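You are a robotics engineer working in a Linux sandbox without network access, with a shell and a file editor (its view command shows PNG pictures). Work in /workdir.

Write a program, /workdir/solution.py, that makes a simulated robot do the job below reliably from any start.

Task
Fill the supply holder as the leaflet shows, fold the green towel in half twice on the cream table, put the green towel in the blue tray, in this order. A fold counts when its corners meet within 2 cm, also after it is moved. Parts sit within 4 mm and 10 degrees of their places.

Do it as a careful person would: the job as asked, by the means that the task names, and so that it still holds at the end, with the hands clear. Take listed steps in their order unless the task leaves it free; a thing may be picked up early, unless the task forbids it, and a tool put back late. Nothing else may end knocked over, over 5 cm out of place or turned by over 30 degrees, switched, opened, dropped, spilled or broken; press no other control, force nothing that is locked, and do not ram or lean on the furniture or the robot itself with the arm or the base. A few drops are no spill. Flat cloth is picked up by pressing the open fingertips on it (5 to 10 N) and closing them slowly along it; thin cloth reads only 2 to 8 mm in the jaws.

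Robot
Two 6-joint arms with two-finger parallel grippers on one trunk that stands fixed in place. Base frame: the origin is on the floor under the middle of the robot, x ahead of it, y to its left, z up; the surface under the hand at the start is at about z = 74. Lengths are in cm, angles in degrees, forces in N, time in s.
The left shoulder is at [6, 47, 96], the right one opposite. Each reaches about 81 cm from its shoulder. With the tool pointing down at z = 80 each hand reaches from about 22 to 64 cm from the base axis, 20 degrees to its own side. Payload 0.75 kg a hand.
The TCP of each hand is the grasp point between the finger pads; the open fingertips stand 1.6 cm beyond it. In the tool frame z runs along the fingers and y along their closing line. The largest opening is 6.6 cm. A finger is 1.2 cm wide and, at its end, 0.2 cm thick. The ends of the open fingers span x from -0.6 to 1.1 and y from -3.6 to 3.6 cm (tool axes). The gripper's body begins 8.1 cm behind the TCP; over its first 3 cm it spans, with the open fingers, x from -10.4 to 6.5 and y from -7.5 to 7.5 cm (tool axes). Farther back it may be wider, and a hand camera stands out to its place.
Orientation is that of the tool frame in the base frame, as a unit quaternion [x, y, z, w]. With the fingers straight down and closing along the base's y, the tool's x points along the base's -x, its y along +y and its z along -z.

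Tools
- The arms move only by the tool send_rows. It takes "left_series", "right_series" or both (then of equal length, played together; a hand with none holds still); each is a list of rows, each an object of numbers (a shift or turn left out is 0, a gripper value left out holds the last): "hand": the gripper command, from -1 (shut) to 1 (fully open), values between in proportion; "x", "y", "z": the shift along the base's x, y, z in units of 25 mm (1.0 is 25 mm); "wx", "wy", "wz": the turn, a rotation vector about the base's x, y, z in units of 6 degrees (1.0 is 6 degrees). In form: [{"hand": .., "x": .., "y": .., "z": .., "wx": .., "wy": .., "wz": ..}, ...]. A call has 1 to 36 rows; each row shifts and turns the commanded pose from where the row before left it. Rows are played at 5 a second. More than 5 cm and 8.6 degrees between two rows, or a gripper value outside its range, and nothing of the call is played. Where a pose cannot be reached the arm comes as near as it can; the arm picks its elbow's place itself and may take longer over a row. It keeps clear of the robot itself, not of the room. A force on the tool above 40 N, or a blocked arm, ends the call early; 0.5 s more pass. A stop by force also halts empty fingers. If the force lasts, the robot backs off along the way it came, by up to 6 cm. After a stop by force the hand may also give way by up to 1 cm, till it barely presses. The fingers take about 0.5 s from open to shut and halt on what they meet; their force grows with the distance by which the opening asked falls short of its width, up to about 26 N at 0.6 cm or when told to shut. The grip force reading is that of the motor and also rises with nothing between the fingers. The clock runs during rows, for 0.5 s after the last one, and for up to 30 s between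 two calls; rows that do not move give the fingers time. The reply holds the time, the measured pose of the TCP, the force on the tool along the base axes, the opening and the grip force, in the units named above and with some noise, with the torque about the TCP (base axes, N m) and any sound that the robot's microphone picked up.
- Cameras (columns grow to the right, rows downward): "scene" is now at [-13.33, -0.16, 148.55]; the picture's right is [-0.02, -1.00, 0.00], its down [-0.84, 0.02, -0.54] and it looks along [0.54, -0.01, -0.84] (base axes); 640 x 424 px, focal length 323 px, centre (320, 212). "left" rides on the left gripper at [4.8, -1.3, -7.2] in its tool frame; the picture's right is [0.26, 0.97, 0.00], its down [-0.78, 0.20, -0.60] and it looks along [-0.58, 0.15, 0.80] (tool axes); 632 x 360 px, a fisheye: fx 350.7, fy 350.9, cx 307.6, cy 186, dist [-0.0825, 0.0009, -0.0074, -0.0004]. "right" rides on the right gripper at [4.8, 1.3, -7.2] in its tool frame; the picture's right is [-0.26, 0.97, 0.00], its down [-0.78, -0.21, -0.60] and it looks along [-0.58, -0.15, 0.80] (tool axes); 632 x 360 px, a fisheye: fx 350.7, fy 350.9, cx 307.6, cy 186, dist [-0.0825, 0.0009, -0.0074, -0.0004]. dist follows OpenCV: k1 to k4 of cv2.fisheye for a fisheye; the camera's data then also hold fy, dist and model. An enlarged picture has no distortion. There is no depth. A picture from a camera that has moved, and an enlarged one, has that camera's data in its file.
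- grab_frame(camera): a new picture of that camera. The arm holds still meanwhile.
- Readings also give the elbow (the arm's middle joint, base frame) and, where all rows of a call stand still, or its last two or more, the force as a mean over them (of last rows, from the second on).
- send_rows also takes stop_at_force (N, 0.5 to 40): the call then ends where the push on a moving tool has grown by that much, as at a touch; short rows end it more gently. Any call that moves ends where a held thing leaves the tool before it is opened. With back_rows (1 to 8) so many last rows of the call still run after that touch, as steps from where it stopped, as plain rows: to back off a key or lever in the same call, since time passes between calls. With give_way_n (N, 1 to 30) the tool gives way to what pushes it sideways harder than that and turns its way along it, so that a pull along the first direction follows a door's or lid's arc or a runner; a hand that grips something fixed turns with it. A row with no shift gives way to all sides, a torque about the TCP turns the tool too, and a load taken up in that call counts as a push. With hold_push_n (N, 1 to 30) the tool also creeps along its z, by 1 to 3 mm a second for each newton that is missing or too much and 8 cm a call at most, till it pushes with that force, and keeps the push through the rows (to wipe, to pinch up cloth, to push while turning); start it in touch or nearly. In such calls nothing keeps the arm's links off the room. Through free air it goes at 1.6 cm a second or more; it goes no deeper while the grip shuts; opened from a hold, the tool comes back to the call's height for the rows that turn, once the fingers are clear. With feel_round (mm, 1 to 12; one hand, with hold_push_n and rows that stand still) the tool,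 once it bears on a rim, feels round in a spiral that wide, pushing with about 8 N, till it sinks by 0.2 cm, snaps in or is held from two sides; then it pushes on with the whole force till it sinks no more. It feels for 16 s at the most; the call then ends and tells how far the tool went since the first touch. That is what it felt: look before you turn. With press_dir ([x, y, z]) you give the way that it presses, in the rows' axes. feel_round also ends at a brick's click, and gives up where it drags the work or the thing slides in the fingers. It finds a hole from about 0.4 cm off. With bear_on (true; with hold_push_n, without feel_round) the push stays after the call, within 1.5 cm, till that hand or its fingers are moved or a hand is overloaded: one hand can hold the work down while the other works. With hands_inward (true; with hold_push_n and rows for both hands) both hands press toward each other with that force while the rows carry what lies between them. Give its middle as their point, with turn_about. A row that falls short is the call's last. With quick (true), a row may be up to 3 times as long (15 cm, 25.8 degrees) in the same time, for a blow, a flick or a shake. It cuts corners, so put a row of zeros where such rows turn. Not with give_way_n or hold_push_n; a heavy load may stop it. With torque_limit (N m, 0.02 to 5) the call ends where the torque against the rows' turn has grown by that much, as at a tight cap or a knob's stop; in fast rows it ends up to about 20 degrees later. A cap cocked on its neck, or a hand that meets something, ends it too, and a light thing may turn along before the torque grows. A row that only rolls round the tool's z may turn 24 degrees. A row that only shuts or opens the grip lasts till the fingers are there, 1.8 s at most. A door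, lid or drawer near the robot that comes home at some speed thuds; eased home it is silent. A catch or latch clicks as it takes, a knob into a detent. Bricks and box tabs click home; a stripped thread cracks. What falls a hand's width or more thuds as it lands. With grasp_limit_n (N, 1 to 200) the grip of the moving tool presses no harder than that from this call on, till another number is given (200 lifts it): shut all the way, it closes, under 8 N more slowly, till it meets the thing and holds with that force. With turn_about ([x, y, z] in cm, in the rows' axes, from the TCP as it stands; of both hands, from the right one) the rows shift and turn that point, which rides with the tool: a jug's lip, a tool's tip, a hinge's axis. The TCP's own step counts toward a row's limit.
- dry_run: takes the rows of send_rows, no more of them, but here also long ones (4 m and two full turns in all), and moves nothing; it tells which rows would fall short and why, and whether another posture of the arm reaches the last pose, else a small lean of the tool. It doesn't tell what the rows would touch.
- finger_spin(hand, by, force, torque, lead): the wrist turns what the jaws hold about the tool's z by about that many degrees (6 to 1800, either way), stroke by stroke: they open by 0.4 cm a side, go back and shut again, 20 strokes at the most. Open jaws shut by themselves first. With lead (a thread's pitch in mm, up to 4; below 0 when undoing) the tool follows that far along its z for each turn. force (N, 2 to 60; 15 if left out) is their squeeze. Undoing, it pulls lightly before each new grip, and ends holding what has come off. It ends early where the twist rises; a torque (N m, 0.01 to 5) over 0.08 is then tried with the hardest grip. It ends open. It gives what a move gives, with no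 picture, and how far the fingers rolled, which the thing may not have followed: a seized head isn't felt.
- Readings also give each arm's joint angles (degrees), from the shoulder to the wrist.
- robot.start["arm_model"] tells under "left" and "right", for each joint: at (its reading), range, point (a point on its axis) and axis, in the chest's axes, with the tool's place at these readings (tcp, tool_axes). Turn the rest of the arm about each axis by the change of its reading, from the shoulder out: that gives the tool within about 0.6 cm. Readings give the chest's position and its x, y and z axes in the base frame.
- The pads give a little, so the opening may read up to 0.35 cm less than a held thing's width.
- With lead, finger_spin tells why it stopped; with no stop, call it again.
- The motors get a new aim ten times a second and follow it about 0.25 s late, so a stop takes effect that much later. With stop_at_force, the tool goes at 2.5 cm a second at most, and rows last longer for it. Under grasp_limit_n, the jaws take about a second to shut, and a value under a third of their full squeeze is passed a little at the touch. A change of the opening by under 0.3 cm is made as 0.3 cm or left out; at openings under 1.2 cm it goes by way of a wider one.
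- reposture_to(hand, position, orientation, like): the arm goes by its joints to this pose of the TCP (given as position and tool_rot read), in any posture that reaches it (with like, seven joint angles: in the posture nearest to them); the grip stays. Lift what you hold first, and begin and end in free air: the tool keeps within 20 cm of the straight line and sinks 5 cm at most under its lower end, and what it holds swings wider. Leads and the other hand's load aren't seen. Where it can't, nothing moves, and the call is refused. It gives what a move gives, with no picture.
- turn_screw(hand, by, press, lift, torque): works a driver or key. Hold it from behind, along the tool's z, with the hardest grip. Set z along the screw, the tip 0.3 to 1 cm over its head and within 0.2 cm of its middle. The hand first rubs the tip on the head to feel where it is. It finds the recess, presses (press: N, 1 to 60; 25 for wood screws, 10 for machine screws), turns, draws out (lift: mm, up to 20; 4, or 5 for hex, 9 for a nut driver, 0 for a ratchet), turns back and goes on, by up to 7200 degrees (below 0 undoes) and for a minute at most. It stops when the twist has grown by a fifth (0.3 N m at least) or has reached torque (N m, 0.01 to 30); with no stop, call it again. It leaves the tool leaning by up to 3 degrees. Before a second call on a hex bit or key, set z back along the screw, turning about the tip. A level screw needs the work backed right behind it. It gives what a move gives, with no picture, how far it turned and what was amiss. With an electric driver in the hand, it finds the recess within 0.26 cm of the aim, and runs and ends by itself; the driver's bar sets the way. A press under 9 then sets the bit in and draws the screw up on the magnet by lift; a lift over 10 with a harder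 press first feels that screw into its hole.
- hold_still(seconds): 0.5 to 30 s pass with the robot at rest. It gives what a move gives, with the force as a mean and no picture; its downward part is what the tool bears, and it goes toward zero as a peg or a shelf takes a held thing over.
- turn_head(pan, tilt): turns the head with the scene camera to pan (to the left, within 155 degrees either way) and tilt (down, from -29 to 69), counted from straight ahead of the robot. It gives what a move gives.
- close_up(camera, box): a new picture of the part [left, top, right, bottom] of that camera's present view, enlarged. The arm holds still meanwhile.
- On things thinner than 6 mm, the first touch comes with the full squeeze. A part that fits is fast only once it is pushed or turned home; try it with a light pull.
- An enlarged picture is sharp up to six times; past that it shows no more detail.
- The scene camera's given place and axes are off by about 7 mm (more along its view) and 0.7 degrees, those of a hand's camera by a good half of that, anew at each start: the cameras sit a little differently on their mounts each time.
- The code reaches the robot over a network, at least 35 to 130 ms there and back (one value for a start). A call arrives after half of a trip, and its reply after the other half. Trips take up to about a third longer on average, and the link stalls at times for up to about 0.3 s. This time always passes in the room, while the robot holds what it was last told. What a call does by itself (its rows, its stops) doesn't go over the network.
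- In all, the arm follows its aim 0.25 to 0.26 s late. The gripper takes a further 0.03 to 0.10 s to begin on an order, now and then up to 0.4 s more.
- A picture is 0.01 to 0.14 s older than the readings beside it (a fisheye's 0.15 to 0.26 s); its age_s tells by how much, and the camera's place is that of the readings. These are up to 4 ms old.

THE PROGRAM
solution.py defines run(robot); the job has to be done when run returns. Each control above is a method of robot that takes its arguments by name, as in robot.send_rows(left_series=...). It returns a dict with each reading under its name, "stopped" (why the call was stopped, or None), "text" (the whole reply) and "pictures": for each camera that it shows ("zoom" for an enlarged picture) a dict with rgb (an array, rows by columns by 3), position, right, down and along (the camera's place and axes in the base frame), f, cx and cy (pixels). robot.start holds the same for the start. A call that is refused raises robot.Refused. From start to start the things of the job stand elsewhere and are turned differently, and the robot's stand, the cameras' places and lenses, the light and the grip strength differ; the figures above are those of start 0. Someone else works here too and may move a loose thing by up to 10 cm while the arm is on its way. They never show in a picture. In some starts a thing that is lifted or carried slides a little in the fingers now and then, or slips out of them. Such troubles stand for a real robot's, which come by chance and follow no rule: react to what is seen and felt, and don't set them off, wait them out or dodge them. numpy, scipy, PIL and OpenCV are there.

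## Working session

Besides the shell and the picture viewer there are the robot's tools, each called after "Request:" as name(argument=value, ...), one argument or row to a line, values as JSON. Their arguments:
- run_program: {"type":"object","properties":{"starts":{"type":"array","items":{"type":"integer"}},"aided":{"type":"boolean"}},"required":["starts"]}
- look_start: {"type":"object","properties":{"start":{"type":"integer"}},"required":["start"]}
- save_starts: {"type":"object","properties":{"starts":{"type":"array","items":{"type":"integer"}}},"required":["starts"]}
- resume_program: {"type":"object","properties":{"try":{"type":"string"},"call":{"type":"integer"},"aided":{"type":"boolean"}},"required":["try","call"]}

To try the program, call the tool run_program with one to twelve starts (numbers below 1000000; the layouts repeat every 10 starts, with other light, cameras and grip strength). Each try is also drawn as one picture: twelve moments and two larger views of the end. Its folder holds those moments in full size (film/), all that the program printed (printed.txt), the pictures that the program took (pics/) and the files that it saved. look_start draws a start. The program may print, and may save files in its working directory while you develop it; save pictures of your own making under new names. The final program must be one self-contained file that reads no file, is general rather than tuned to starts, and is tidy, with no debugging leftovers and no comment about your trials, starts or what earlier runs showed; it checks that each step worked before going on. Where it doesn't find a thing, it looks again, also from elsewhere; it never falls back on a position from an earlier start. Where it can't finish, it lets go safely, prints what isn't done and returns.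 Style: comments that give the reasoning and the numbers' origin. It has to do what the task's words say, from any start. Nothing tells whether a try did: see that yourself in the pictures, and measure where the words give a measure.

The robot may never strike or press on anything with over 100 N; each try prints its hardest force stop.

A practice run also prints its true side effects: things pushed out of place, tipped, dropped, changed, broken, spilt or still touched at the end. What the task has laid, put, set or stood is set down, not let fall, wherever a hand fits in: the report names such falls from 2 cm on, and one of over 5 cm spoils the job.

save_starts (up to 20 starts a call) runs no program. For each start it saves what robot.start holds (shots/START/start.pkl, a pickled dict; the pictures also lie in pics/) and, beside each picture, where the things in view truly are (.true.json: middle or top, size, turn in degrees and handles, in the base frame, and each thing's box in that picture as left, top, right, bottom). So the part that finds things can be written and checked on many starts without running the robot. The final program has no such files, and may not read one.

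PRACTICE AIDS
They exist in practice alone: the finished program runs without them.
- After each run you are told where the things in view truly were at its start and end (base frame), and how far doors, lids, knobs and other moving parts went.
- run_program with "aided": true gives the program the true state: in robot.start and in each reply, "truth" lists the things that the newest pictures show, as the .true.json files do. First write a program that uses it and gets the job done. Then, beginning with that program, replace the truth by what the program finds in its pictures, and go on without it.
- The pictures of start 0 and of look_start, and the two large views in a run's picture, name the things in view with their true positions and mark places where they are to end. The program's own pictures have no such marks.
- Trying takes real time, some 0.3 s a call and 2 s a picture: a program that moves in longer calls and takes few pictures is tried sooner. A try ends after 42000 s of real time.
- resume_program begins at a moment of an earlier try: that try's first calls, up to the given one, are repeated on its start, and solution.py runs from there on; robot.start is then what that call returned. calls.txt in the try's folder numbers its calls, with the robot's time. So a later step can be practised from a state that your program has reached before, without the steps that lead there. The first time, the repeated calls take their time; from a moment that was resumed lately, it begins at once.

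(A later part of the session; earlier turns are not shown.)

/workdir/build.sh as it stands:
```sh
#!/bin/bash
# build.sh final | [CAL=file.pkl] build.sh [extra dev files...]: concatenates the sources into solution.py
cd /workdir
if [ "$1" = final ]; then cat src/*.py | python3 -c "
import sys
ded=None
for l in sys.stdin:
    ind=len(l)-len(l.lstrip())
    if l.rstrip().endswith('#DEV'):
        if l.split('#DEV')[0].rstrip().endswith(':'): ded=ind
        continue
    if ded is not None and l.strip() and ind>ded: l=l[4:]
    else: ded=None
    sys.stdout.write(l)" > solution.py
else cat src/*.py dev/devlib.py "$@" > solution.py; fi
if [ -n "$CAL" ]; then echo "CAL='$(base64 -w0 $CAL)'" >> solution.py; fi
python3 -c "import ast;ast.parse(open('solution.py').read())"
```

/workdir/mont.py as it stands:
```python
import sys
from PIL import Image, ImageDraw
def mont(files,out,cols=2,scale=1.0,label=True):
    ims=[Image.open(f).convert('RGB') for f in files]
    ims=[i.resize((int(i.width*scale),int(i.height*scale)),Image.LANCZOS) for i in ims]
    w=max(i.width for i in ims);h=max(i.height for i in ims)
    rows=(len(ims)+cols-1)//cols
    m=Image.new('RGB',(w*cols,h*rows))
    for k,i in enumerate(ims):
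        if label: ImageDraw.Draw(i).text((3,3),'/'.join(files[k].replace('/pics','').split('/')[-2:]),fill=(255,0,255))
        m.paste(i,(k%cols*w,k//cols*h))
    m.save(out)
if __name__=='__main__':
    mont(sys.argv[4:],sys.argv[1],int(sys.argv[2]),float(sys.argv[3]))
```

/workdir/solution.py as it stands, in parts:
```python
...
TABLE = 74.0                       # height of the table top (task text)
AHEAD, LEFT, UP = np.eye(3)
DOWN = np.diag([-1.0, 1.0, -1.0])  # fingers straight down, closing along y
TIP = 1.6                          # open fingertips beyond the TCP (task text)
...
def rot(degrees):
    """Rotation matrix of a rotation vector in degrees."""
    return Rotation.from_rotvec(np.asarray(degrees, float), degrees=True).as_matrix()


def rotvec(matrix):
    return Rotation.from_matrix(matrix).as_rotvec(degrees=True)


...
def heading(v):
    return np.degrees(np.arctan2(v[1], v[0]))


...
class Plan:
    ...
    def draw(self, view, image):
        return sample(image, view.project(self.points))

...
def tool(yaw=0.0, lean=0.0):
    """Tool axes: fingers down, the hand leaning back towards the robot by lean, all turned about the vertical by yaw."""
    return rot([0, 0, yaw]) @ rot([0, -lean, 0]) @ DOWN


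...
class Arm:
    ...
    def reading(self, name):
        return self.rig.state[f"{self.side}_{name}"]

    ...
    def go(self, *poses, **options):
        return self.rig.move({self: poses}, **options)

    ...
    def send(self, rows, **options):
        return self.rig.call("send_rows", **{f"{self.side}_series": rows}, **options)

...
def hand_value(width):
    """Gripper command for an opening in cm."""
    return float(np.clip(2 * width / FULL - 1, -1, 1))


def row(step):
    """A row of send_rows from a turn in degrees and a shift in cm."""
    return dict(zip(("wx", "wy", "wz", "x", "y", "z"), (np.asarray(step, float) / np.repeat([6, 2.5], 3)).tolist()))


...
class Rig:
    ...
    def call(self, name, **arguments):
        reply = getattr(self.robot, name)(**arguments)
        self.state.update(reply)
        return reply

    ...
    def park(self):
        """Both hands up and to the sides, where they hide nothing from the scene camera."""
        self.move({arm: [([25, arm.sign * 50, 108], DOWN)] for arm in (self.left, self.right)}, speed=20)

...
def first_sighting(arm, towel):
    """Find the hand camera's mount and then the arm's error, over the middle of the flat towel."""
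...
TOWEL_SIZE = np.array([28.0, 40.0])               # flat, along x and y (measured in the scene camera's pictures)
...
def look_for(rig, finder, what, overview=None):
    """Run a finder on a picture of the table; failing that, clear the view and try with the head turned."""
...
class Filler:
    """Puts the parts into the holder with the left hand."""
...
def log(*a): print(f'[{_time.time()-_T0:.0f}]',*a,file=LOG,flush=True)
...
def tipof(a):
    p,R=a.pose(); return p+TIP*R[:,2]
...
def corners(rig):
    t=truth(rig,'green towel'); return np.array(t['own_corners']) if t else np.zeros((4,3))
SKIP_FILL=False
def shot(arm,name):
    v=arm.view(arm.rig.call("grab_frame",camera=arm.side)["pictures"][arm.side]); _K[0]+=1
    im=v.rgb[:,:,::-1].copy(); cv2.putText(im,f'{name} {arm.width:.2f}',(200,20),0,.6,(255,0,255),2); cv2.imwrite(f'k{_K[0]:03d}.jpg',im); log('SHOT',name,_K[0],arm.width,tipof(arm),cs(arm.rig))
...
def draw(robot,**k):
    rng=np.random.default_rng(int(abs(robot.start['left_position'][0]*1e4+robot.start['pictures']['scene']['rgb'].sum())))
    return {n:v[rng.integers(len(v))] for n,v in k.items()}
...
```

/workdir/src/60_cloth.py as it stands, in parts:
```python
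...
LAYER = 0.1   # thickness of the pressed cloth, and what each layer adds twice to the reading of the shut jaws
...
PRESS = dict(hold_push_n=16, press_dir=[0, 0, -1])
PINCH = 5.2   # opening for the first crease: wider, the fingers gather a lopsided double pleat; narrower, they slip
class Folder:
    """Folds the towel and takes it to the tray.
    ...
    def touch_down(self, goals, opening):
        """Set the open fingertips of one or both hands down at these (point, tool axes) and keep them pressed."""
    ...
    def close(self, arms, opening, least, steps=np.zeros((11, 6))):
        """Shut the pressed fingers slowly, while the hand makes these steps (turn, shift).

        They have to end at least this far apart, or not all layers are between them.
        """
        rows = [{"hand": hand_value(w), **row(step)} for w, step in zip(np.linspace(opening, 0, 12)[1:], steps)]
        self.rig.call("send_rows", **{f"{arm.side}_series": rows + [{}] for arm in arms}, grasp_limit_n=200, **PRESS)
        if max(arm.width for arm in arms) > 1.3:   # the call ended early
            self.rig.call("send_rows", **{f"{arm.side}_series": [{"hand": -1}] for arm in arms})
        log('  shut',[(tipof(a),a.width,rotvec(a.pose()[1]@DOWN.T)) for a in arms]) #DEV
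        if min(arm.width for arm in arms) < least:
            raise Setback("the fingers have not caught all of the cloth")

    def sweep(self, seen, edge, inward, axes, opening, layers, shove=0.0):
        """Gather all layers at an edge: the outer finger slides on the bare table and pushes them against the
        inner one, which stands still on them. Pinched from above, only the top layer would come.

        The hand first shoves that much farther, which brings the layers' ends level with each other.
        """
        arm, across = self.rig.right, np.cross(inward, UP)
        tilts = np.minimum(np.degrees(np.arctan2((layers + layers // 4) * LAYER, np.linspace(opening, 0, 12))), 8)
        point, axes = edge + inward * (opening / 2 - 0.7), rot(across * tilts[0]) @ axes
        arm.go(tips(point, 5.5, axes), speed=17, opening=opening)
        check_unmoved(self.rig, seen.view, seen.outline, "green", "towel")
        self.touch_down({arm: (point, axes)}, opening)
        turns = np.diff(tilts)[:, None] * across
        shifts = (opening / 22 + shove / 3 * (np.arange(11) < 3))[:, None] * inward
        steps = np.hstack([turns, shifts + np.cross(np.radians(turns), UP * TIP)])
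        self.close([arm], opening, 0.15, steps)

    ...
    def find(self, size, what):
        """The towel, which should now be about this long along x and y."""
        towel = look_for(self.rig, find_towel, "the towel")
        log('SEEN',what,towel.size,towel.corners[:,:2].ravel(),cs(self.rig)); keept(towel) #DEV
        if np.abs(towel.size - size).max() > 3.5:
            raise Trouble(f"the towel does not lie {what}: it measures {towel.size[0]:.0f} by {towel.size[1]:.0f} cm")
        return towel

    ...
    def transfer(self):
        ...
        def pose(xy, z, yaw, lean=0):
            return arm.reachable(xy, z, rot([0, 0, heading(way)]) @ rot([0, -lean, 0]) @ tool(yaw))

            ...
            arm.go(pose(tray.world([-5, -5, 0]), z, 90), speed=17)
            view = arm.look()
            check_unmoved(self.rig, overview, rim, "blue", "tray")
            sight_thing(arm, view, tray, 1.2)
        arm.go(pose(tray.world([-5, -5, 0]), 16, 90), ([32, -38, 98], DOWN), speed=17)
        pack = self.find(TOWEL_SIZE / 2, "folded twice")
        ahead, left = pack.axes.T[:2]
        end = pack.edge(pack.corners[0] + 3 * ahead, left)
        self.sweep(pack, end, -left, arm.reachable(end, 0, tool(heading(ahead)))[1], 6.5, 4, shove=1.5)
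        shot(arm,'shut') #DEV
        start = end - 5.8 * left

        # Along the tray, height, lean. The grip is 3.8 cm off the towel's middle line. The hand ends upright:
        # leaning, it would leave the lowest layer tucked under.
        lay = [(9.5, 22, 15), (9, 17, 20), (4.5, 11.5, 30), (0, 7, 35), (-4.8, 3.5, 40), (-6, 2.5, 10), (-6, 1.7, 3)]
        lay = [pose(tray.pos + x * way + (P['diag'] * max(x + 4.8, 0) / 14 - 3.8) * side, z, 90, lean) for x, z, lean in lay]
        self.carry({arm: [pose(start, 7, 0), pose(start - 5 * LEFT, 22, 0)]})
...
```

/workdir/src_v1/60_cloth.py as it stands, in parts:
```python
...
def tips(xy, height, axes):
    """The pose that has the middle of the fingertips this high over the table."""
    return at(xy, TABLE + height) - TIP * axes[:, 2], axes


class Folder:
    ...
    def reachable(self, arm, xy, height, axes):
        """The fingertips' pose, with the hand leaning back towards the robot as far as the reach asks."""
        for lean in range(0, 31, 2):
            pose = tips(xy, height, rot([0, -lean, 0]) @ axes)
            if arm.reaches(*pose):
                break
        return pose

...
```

```bash
cd /workdir; for s in 063_start215 063_start217 063_start218 063_start222 059_start200 059_start201 059_start203; do echo == $s; awk '/SEEN folded twice/{n++} n>=2' runs/$s/log.txt | grep -E "SEEN|level|shut|SHOT|carried|SNAP" | cut -c1-260 | sed 's/array//g'; done
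```

```text
== 063_start215
[632] SEEN folded twice [15.02 20.65] [ 31.5   1.2  31.8 -19.   46.5 -18.3  45.7   2.1] [32.1, 0.9, 74.2]+[[-0.2, 0.1, 0.2], [0.2, 0.2, 0.9], [0.6, -1.3, -0.1]] max 1.8 top 76.3
[691]   level [(([ 0.14, -0.12,  0.42]), ([ 0.36, -0.05,  0.08]), [-1.1, -1.7, 17.8], [0.28, 0.18, 0.05])]
[739]   shut [(([34.58, -4.26, 74.55]), 0.87, ([-5.09, -1.68,  3.06]))]
[741] SHOT shut 9 0.87 [34.58 -4.26 74.55] [32.5, -3.5, 74.5]+[[0.3, 0.8, 0.7], [0.0, 0.1, 2.6], [0.8, -0.3, 0.7]] max 2.6 top 77.7
[773]   carried [(([ 0.62, -1.16, -2.09]), 0.34)] None
[821]   carried [(([ 0.04, -0.1 ,  0.53]), 0.34)] None
[849]   carried [(([0.1 , 0.04, 0.72]), 0.34)] None
[873]   carried [(([-0.21,  0.13, -0.22]), 0.34)] None
[874] SNAP laid 10 [37.5, -39.0, 75.3]+[[-0.1, 0.3, 1.2], [0.5, 0.1, 2.7], [13.2, -1.8, -0.8]] max 13.6 top 78.8 0.34 [ 38.09 -36.81  75.48]
[926] SNAP END 11 [36.5, -39.8, 74.5]+[[-0.9, 0.1, 0.0], [-1.3, 0.6, 0.6], [14.3, -1.0, 0.0]] max 15.7 top 78.4 6.0 [ 25.24 -50.11 107.12]
[996] SNAP PATTED 12 [38.4, -40.4, 74.5]+[[-4.3, 0.4, 0.1], [-4.2, 1.1, 0.2], [12.4, -0.4, 0.0]] max 16.7 top 78.4 0.3 [ 25.59 -49.93 106.89]
== 063_start217
[591] SEEN folded twice [14.99 20.27] [ 35.7   1.2  35.3 -19.1  50.2 -17.8  50.    1.4] [36.5, 1.9, 74.3]+[[0.0, -0.1, 0.1], [0.2, 0.0, 0.5], [0.3, -1.2, -0.2]] max 1.4 top 76.4
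[642]   level [(([0.07, 0.25, 0.5 ]), ([ 1.13, -0.2 ,  0.06]), [-5.8, -6.7, 15.1], [0.0, 0.2, 0.15])]
[683]   shut [(([38.64, -3.94, 74.66]), 0.47, ([-4.23, -3.63,  0.73]))]
[686] SHOT shut 9 0.47 [38.64 -3.94 74.66] [37.8, -1.5, 74.5]+[[-1.0, -0.9, 1.2], [-0.9, -1.0, 1.6], [-1.0, 1.2, -0.4]] max 3.0 top 77.5
[717]   carried [(([ 0.28, -1.63, -2.3 ]), 0.4)] None
[725]   carried [(([ 0.16, -0.11, -0.2 ]), 0.4)] None
[774]   carried [(([-0.21,  0.18, -0.34]), 0.4)] None
[807]   carried [(([-0.12, -0.09,  1.42]), 0.4)] None
[832]   carried [(([-0.03,  0.21,  0.03]), 0.4)] None
[834] SNAP laid 10 [47.4, -38.5, 75.3]+[[0.7, -0.4, 1.8], [0.9, -0.4, 2.2], [11.8, -2.1, -0.8]] max 12.0 top 79.8 0.4 [ 48.39 -37.46  75.73]
[877] SNAP END 11 [45.9, -39.4, 74.5]+[[0.0, -0.2, 0.2], [0.1, 0.1, 0.4], [13.3, -1.2, 0.0]] max 13.4 top 79.7 6.05 [ 25.28 -50.12 107.63]
[949] SNAP PATTED 12 [45.1, -39.7, 74.5]+[[-0.4, 0.1, 0.0], [-0.4, 0.5, 0.2], [14.1, -0.9, 0.0]] max 14.6 top 79.8 0.22 [ 25.63 -50.   107.38]
== 063_start218
[667] SEEN folded twice [14.99 20.53] [ 32.3   1.1  32.4 -19.1  46.7 -18.2  47.    1.7] [33.3, 0.5, 74.2]+[[0.3, 0.3, 0.2], [0.5, 0.1, 1.0], [0.3, -1.3, -0.1]] max 1.8 top 76.3
[713]   level [(([0.09, 0.22, 0.41]), ([ 0.91, -0.11,  0.04]), [0.1, -2.3, 17.4], [-0.03, 0.21, 0.05])]
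[747]   shut [(([35.14, -3.76, 74.5 ]), 0.84, ([-4.72, -1.2 ,  1.31]))]
[750] SHOT shut 9 0.84 [35.14 -3.76 74.5 ] [33.6, -2.8, 74.2]+[[0.1, -0.3, 1.6], [0.3, -0.8, 2.3], [0.5, 1.1, -0.1]] max 3.1 top 77.7
[786]   carried [(([ 0.34, -1.19, -1.84]), 0.36)] None
[835]   carried [(([ 0.25, -0.15,  0.27]), 0.39)] None
[869]   carried [(([0.19, 0.03, 1.09]), 0.36)] None
[899]   carried [(([-0.6 , -0.04, -0.47]), 0.36)] None
[902] SNAP laid 10 [37.6, -40.7, 74.7]+[[0.0, 0.4, 2.0], [0.5, 0.6, 2.6], [14.8, -0.4, 1.2]] max 14.9 top 79.2 0.36 [ 37.86 -37.57  75.22]
[958] SNAP END 11 [36.2, -41.0, 74.5]+[[-0.2, 0.4, 0.0], [-0.3, 0.9, 0.1], [16.3, -0.1, 1.3]] max 16.7 top 79.1 6.02 [ 25.27 -50.03 107.02]
[1036] SNAP PATTED 12 [38.4, -41.9, 74.5]+[[-4.3, 0.7, 0.0], [-4.4, 1.4, 0.2], [14.1, 0.8, 1.4]] max 18.5 top 79.2 0.22 [ 25.64 -49.72 106.72]
== 063_start222
[626] SEEN folded twice [15.4 20.2] [ 32.    0.8  32.2 -19.4  47.  -18.1  47.3   1. ] [32.8, 1.6, 74.2]+[[0.8, -0.1, 0.2], [1.2, -0.2, 1.1], [0.0, -1.3, -0.1]] max 2.0 top 76.1
[686]   level [(([0.07, 0.15, 0.66]), ([ 0.36, -0.25,  0.3 ]), [-4.3, -7.4, 16.5], [0.4, 0.15, 0.11])]
[734]   shut [(([34.88, -4.34, 74.75]), 0.86, ([-5.17, -1.66,  1.5 ]))]
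[737] SHOT shut 10 0.86 [34.88 -4.34 74.75] [32.8, -3.0, 74.4]+[[0.9, -0.2, 0.2], [1.0, -0.1, 2.6], [-0.2, 1.6, -0.3]] max 3.6 top 77.8
[773]   carried [(([ 0.51, -1.39, -1.96]), 0.4)] None
[819]   carried [(([ 0.07, -0.12, -0.12]), 0.4)] None
[848]   carried [(([-0.09,  0.04,  0.95]), 0.4)] None
[872]   carried [(([-0.12,  0.17,  0.04]), 0.4)] None
[873] SNAP laid 11 [43.3, -39.6, 74.8]+[[0.1, 0.9, 1.2], [-0.2, 0.9, 2.9], [14.2, -0.1, 0.2]] max 14.7 top 78.8 0.4 [ 43.42 -37.52  75.74]
[919] SNAP END 12 [41.1, -39.7, 74.5]+[[-0.3, 1.0, 0.0], [-0.8, 1.4, 0.8], [16.5, 0.1, 0.4]] max 17.4 top 78.5 6.04 [ 25.13 -49.98 107.16]
[991] SNAP PATTED 13 [41.1, -39.9, 74.5]+[[-1.2, 0.9, 0.4], [-1.4, 1.1, 0.8], [16.4, 0.3, 0.4]] max 17.8 top 78.6 0.23 [ 25.61 -49.79 107.19]
== 059_start200
[1199] SEEN folded twice [15.12 20.23] [ 31.7   0.4  32.5 -20.2  47.3 -18.3  46.6   0.8] [31.1, 0.6, 74.2]+[[0.3, -0.4, 0.2], [1.0, -0.6, 1.2], [0.4, -1.3, -0.1]] max 1.7 top 76.2
[1238]   level [(([0.02, 0.1 , 0.49]), ([ 1.32, -0.57, -0.1 ]), [-2.8, -5.4, 15.7], [-0.12, 0.07, -0.03])]
[1265]   shut [(([34.57, -5.08, 74.6 ]), 0.84, ([-4.7 , -1.61,  1.91]))]
[1286]   carried [(([ 0.44, -1.22, -1.85]), 0.78)] None
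[1316]   carried [(([-0.02, -0.13,  0.22]), 0.57)] None
[1336]   carried [(([0.  , 0.12, 0.63]), 0.54)] None
[1361]   carried [(([-0.08,  0.25,  0.05]), 0.54)] None
[1363] SNAP laid 27 [37.9, -39.5, 76.5]+[[-0.3, 0.6, 0.3], [0.5, 0.8, 2.0], [0.0, 0.3, -1.0]] max 3.1 top 79.1 0.54 [ 39.85 -36.84  75.75]
[1410] SNAP END 28 [33.4, -39.1, 74.5]+[[0.3, 0.0, 0.3], [0.5, 0.9, 0.4], [1.6, -0.1, 0.0]] max 1.6 top 77.1 6.02 [ 25.34 -50.19 107.07]
== 059_start201
[1187] SEEN folded twice [15.15 20.4 ] [ 32.2   1.1  32.  -19.8  47.1 -18.5  46.8   0.6] [33.5, 0.9, 74.2]+[[0.1, -0.7, 0.2], [0.5, -0.9, 1.1], [0.3, -1.3, -0.1]] max 1.5 top 76.6
[1228]   level [(([-0.16,  0.12,  0.51]), ([ 0.28,  0.31, -0.09]), [-2.1, -2.3, 17.0], [0.2, 0.19, 0.19])]
[1257]   shut [(([34.94, -4.68, 74.58]), 0.88, ([-5.01, -1.23, -0.13]))]
[1277]   carried [(([ 0.52, -1.2 , -1.88]), 0.77)] None
[1316]   carried [(([ 0.05, -0.23,  0.27]), 0.66)] None
[1348]   carried [(([-0.04,  0.03,  0.8 ]), 0.64)] None
[1375]   carried [(([-0.01,  0.16, -0.1 ]), 0.62)] None
[1377] SNAP laid 27 [38.3, -39.8, 75.8]+[[0.0, 0.2, 0.6], [0.0, 0.3, 1.6], [0.1, -0.1, -0.5]] max 2.1 top 78.9 0.62 [ 37.85 -37.15  75.6 ]
[1419] SNAP END 28 [33.7, -39.3, 74.5]+[[0.3, 0.3, 0.2], [0.5, 0.6, 0.4], [1.7, 0.0, 0.0]] max 1.7 top 77.0 6.01 [ 25.34 -50.11 106.78]
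== 059_start203
[1262] SEEN folded twice [15.  20.3] [ 31.8   0.8  31.8 -20.   46.8 -18.7  45.9   0.4] [31.5, 0.8, 74.2]+[[-0.1, -1.1, 0.3], [0.5, -0.9, 0.8], [0.2, -1.4, -0.1]] max 1.4 top 76.2
[1290]   level [(([0.04, 0.2 , 0.37]), ([ 0.61, -0.09, -0.32]), [-2.1, -3.1, 16.0], [0.25, 0.23, 0.13])]
[1316]   shut [(([34.62, -4.49, 74.5 ]), 1.23, ([-4.75, -1.49,  0.83]))]
[1335]   carried [(([ 0.5 , -1.24, -1.71]), 0.35)] None
[1373]   carried [(([-0.01, -0.2 , -0.05]), 0.35)] None
[1399]   carried [(([0.04, 0.06, 0.84]), 0.35)] None
[1425]   carried [(([0.09, 0.24, 0.07]), 0.35)] None
[1427] SNAP laid 27 [37.8, -38.7, 75.7]+[[0.5, -0.9, 3.6], [0.8, -0.5, 3.6], [0.0, 0.4, -0.6]] max 4.4 top 80.2 0.35 [ 39.41 -36.75  75.78]
[1471] SNAP END 28 [34.2, -38.4, 74.5]+[[0.2, -0.6, 1.2], [0.2, 0.0, 1.6], [2.5, -0.7, 0.0]] max 2.9 top 78.4 6.05 [ 25.34 -49.93 106.93]
```

```bash
cd /workdir
grep -E "SEEN|level|shut|SHOT|carried|SNAP|dragged" runs/063_start219/log.txt | sed -n 8,22p | cut -c1-250 | sed 's/array//g'; ls runs/063_start219 runs/063_start222; python3 mont.py pics/a.png 2 1 runs/063_start215/k009.jpg runs/063_start217/k009.jpg runs/063_start218/k009.jpg runs/063_start222/k010.jpg
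```

```text
[431]   level [(([0.05, 0.48, 0.76]), ([-0.35, -0.42, -0.28]), [-3.7, -5.0, 12.9], [0.04, 0.07, -0.09])]
[470]   shut [(([ 40.6 , -16.03,  74.77]), 1.08, ([  7.16, -26.15,  -3.23]))]
[493]   carried [(([-0.83,  0.52, -0.91]), 1.05)] None
[495] dragged 25 [31.7, 1.7, 74.1]+[[1.7, -30.4, 17.1], [0.1, -35.3, 2.9], [1.9, 0.7, 0.0]] max 36.2 top 91.8
[530]   carried [(([ 0.48, -0.38, -0.33]), 1.05)] None
[543]   carried [(([-0.03, -0.1 , -0.12]), 1.05)] None
[588] SEEN folded twice [15.3  20.43] [ 31.4   2.   31.  -18.6  45.9 -16.4  45.9   2.1] [31.7, 1.7, 74.1]+[[6.6, -1.5, 0.3], [5.0, -17.9, 6.0], [1.9, 0.6, 0.0]] max 19.7 top 80.1
[631] SEEN folded twice [14.99 20.56] [ 31.5   2.1  30.9 -18.5  45.8 -16.5  46.    2. ] [31.7, 1.7, 74.1]+[[6.6, -1.5, 0.3], [5.0, -17.9, 6.0], [1.9, 0.6, 0.0]] max 19.7 top 80.1
[682]   level [(([-0.13,  0.06,  0.44]), ([ 0.97, -0.34, -0.2 ]), [-0.7, -3.2, 16.6], [0.31, 0.22, 0.2])]
[717]   shut [(([33.81, -3.35, 74.46]), 0.63, ([-4.51, -1.64, -1.64]))]
[720] SHOT shut 9 0.63 [33.81 -3.35 74.46] [31.7, -2.9, 75.2]+[[6.4, 0.6, 2.2], [4.0, -13.7, 4.3], [1.8, -0.6, -0.5]] max 14.9 top 79.5
[755]   carried [(([ 0.31, -1.39, -1.95]), 0.35)] None
[805]   carried [(([-0.03, -0.19,  0.08]), 0.32)] None
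[832]   carried [(([-0.07,  0.06,  0.65]), 0.32)] None
[855]   carried [(([0.07, 0.24, 0.06]), 0.32)] None
runs/063_start219:
cal.pkl
calls.txt
film
film.png
k001.jpg
k002.jpg
k003.jpg
k004.jpg
k005.jpg
k006.jpg
k007.jpg
k008.jpg
k009.jpg
k010.jpg
k011.jpg
log.txt
pics
pinch_left.pkl
pinch_right.pkl
printed.txt
solution.py

runs/063_start222:
cal.pkl
calls.txt
film
film.png
k001.jpg
k002.jpg
k003.jpg
k004.jpg
k005.jpg
k006.jpg
k007.jpg
k008.jpg
k009.jpg
k010.jpg
k011.jpg
k012.jpg
k013.jpg
log.txt
pics
pinch_left.pkl
pinch_right.pkl
printed.txt
solution.py
```

View /workdir/pics/a.png

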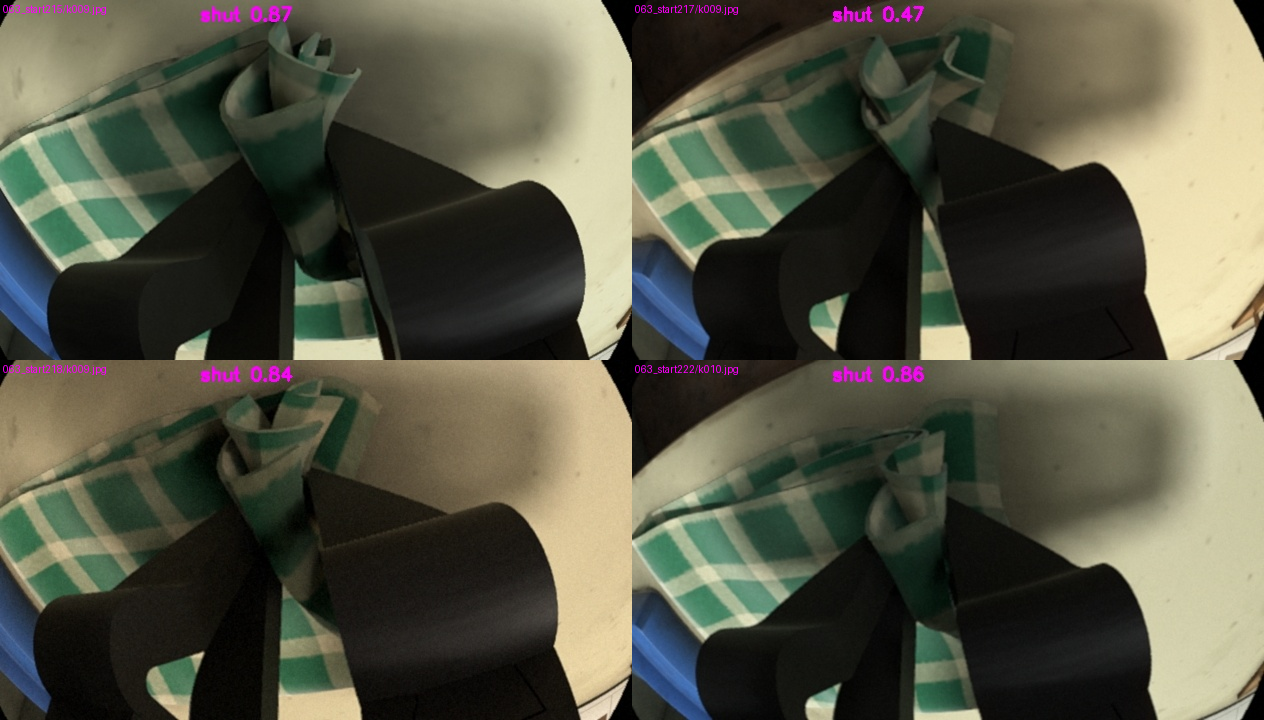

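```bash
cd /workdir; python3 - <<'E'
import re
p='src/60_cloth.py'; s=open(p).read()
s=s.replace('''        if max(arm.width for arm in arms) > 1.3:   # the call ended early
            self.rig.call("send_rows", **{f"{arm.side}_series": [{"hand": -1}] for arm in arms})
''','''        # That call ends early when the pleat collapses, as if something had left the fingers.
        self.rig.call("send_rows", **{f"{arm.side}_series": [{"hand": -1}] for arm in arms})
''')
s=s.replace('''        self.rig.call("send_rows", **{f"{arm.side}_series": rows + [{}] for arm in arms}, grasp_limit_n=200, **PRESS)
''','''        self.rig.call("send_rows", **{f"{arm.side}_series": rows + [{}] for arm in arms}, grasp_limit_n=200, **PRESS)
        log('  closing',self.rig.state['stopped'],[a.width for a in arms]) #DEV
''')
s=s.replace("layers, shove=0.0):","layers, shove=0.0, extra=0.0):")
s=s.replace('''        turns = np.diff(tilts)[:, None] * across
''','''        turns = (np.diff(tilts) + extra / 3 * (np.arange(11) < 3))[:, None] * across
''')
s=s.replace("6.5, 4, shove=1.5)","6.5, 4, P['shove'], P['extra'])")
open(p,'w').write(s)
E
cat > dev/exp36.py <<'E'
_run=run
def probe(self,combos):
    arm=self.rig.right
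    for shove,extra,press in combos:
        pack=self.find(TOWEL_SIZE/2,'folded twice'); ahead,left=pack.axes.T[:2]
        edge=pack.edge(pack.corners[0]+3*ahead,left); inward=-left; opening=6.5
        axes=arm.reachable(edge,0,tool(heading(ahead)))[1]; across=np.cross(inward,UP)
        tilts=np.minimum(np.degrees(np.arctan2(5*LAYER,np.linspace(opening,0,12))),8)
        point,ax=edge+inward*(opening/2-0.7),rot(across*tilts[0])@axes
        arm.go(([32,-30,98],DOWN),tips(point,5.5,ax),speed=17,opening=opening)
        self.touch_down({arm:(point,ax)},opening)
        def rep(name):
            p,R=arm.pose(); t=tipof(arm); w=arm.width
            ends=[t+s*w/2*R[:,1] for s in (-1,1)]
            log('  PR',name,(shove,extra,press),'w',w,'tilt',round(float(rotvec(R@axes.T)@across),2),'inner',round(float((ends[0]-edge)@inward),2),round(ends[0][2]-TABLE,2),'outer',round(float((ends[1]-edge)@inward),2),round(ends[1][2]-TABLE,2),'F',arm.reading('force'),'T',arm.reading('ft_torque'))
        rep('start'); c0=corners(self.rig)
        turns=(np.diff(tilts)+extra/3*(np.arange(11)<3))[:,None]*across
        shifts=(opening/22+shove/3*(np.arange(11)<3))[:,None]*inward
        steps=np.hstack([turns,shifts+np.cross(np.radians(turns),UP*TIP)])[:3]
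        ws=np.linspace(opening,0,12)
        arm.send([{"hand":hand_value(w),**row(s)} for w,s in zip(ws[1:],steps)],bear_on=True,hold_push_n=press,press_dir=[0,0,-1])
        rep('three'); shot(arm,f'{shove} {extra} {press}'); log('  PR moved',(corners(self.rig)-c0)@inward)
        arm.send([{"hand":hand_value(w),**row(-s)} for w,s in zip(ws[2::-1],steps[::-1])],hold_push_n=press,press_dir=[0,0,-1])
        p,R=arm.pose(); arm.go((p+3*UP,R),speed=8); arm.go((p+12*UP,R),([32,-38,98],DOWN),speed=17)
def run(robot):
    global P,SKIP_FILL; SKIP_FILL=True
    P=draw(robot,short=[3.0],diag=[0],shove=[1.5],extra=[3],k=range(4)); log('VAR',P)
    allc=[(1.5,0,16),(1.5,3,16),(0,0,16),(1.5,5,16),(0,2,16),(0.8,2,8),(2.5,5,16),(0,0,8)]
    combos=[allc[(2*P['k']+i)%8] for i in range(4)]
    _t=Folder.transfer
    def tr(self):
        probe(self,combos); self.rig.park(); _t(self)
    Folder.transfer=tr
    def cal(s):
        first_sighting(s.arm,look_for(s.rig,find_towel,'towel')); s.rig.park()
    Filler.calibrate=cal
    _run(robot)
E
./build.sh dev/exp36.py; python3 -c "import ast;ast.parse(open('solution.py').read())"
```

```text
(no output)
```

Request:
run_program(
  starts=[214,216,219,223],
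  aided=true,
)

```text
start 214: the program ran to its end; ended at 230 s after 166 calls; force stops 0; side effects: none; picture: runs/064_start214/film.png
truly, at the start (base frame, cm): green wire spool middle [44.1, 29.9, 75.5], turned 84.0 degrees; red wire spool middle [34.8, 27.6, 75.5], turned 148.0 degrees; black wire spool middle [34.0, 43.8, 75.5], turned 72.0 degrees; glue bottle middle [42.9, 53.7, 77.9], turned -149.0 degrees; blue fuse jar middle [55.1, 51.4, 76.1], turned 86.0 degrees; yellow grease pot middle [30.4, 36.1, 75.6], turned 148.0 degrees; green towel middle [47.6, -1.1, 74.1], its own corners [[31.8, 18.6, 74.1], [34.8, -21.4, 74.1], [62.5, -20.4, 74.1], [59.5, 19.6, 74.1]], 100% lying open; cream table top [60.0, 1.5, 74.0], turned -90.0 degrees; towel tray top [45.0, -33.0, 74.4], turned -90.0 degrees; blue tray middle [45.0, -33.0, 75.7], turned -90.0 degrees
truly, at the end (base frame, cm): green wire spool middle [44.1, 29.9, 75.5], turned 84.0 degrees; red wire spool middle [34.8, 27.6, 75.5], turned 148.0 degrees; black wire spool middle [34.0, 43.8, 75.5], turned 72.0 degrees; glue bottle middle [42.9, 53.7, 77.9], turned -149.0 degrees; blue fuse jar middle [55.1, 51.4, 76.1], turned 86.0 degrees; yellow grease pot middle [30.4, 36.1, 75.6], turned 148.0 degrees; green towel middle [44.0, -33.6, 75.3], its own corners [[33.8, -37.7, 74.5], [33.2, -38.2, 74.5], [33.5, -37.5, 75.1], [34.3, -35.8, 74.5]], 26% lying open; cream table top [60.0, 1.5, 74.0], turned -90.0 degrees; towel tray top [45.0, -33.1, 74.4], turned -90.0 degrees; blue tray middle [45.0, -33.1, 75.7], turned -90.0 degrees
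All done.

start 216: the program ran to its end; ended at 228 s after 166 calls; force stops 1, the hardest at 41 N; side effects: none; picture: runs/064_start216/film.png
truly, at the start (base frame, cm): green wire spool middle [37.5, 50.0, 75.5], turned 9.0 degrees; red wire spool middle [33.7, 41.1, 75.5], turned 110.0 degrees; black wire spool middle [39.0, 30.3, 75.5], turned -22.0 degrees; glue bottle middle [30.3, 33.9, 77.9], turned 122.0 degrees; blue fuse jar middle [26.6, 51.8, 76.1], turned -160.0 degrees; yellow grease pot middle [26.1, 41.6, 75.6], turned 119.0 degrees; green towel middle [43.9, 1.6, 74.1], its own corners [[30.1, 22.7, 74.1], [29.3, -17.4, 74.1], [57.0, -19.0, 74.1], [57.8, 21.1, 74.1]], 100% lying open; cream table top [55.0, 1.5, 74.0], turned -90.0 degrees; towel tray top [40.0, -33.0, 74.4], turned -90.0 degrees; blue tray middle [40.0, -33.0, 75.7], turned -90.0 degrees; leaflet middle [71.9, 22.1, 87.3], turned -93.0 degrees
truly, at the end (base frame, cm): green wire spool middle [37.5, 50.0, 75.5], turned 9.0 degrees; red wire spool middle [33.7, 41.1, 75.5], turned 110.0 degrees; black wire spool middle [39.0, 30.3, 75.5], turned -22.0 degrees; glue bottle middle [30.3, 33.9, 77.9], turned 122.0 degrees; blue fuse jar middle [26.6, 51.8, 76.1], turned -160.0 degrees; yellow grease pot middle [26.1, 41.6, 75.6], turned 119.0 degrees; green towel middle [39.2, -33.9, 74.9], its own corners [[28.7, -38.6, 74.5], [29.5, -39.5, 74.6], [29.6, -39.1, 74.9], [30.4, -38.4, 74.5]], 27% lying open; cream table top [55.0, 1.5, 74.0], turned -90.0 degrees; towel tray top [40.0, -33.0, 74.4], turned -90.0 degrees; blue tray middle [40.0, -33.0, 75.7], turned -90.0 degrees
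All done.

start 219: the program ran to its end; ended at 220 s after 167 calls; force stops 1, the hardest at 46 N; side effects: none; picture: runs/064_start219/film.png
truly, at the start (base frame, cm): green wire spool middle [34.6, 45.2, 75.5], turned -155.0 degrees; red wire spool middle [45.6, 41.2, 75.5], turned 103.0 degrees; black wire spool middle [43.0, 30.3, 75.5], turned 171.0 degrees; glue bottle middle [30.0, 38.4, 77.9], turned 22.0 degrees; blue fuse jar middle [39.7, 55.8, 76.1], turned 141.0 degrees; yellow grease pot middle [34.4, 28.7, 75.6], turned -28.0 degrees; green towel middle [44.9, -0.4, 74.1], its own corners [[27.9, 18.3, 74.1], [33.4, -21.4, 74.1], [60.9, -18.7, 74.1], [55.5, 21.0, 74.1]], 100% lying open; cream table top [60.0, 1.5, 74.0], turned -90.0 degrees; towel tray top [45.0, -33.0, 74.4], turned -90.0 degrees; blue tray middle [45.0, -33.0, 75.7], turned -90.0 degrees
truly, at the end (base frame, cm): green wire spool middle [34.6, 45.2, 75.5], turned -155.0 degrees; red wire spool middle [45.6, 41.2, 75.5], turned 103.0 degrees; black wire spool middle [43.0, 30.3, 75.5], turned 171.0 degrees; glue bottle middle [30.0, 38.4, 77.9], turned 22.0 degrees; blue fuse jar middle [39.7, 55.8, 76.1], turned 141.0 degrees; yellow grease pot middle [34.4, 28.7, 75.6], turned -28.0 degrees; green towel middle [44.2, -33.8, 75.1], its own corners [[33.7, -38.2, 74.5], [33.9, -38.5, 74.7], [34.0, -38.0, 75.0], [35.2, -38.0, 74.5]], 26% lying open; cream table top [60.0, 1.5, 74.0], turned -90.0 degrees; towel tray top [45.0, -33.0, 74.4], turned -90.0 degrees; blue tray middle [45.0, -33.0, 75.7], turned -90.0 degrees
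All done.

start 223: the program ran to its end; ended at 230 s after 167 calls; force stops 0; side effects: none; picture: runs/064_start223/film.png
truly, at the start (base frame, cm): green wire spool middle [32.6, 54.3, 75.5], turned -175.0 degrees; red wire spool middle [37.7, 35.2, 75.5], turned -91.0 degrees; black wire spool middle [39.2, 27.9, 75.5], turned 89.0 degrees; glue bottle middle [47.2, 51.1, 77.9], turned -42.0 degrees; blue fuse jar middle [44.4, 42.1, 76.1], turned -132.0 degrees; yellow grease pot middle [30.3, 42.2, 75.6], turned -99.0 degrees; green towel middle [46.2, -1.3, 74.1], its own corners [[30.3, 18.4, 74.1], [33.5, -21.6, 74.1], [61.2, -20.5, 74.1], [58.0, 19.5, 74.1]], 100% lying open; cream table top [60.0, 1.5, 74.0], turned -90.0 degrees; towel tray top [45.0, -33.0, 74.4], turned -90.0 degrees
truly, at the end (base frame, cm): green wire spool middle [32.6, 54.3, 75.5], turned -175.0 degrees; red wire spool middle [37.7, 35.2, 75.5], turned -91.0 degrees; black wire spool middle [39.2, 27.9, 75.5], turned 89.0 degrees; glue bottle middle [47.2, 51.1, 77.9], turned -42.0 degrees; blue fuse jar middle [44.4, 42.1, 76.1], turned -132.0 degrees; yellow grease pot middle [30.3, 42.2, 75.6], turned -99.0 degrees; green towel middle [44.9, -34.0, 75.0], its own corners [[35.2, -38.6, 74.5], [34.9, -39.0, 74.6], [35.1, -37.7, 74.7], [37.3, -39.0, 74.5]], 27% lying open; cream table top [60.0, 1.5, 74.0], turned -90.0 degrees; towel tray top [45.0, -33.0, 74.4], turned -90.0 degrees; blue tray middle [45.0, -33.0, 75.7], turned -90.0 degrees
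All done.
```

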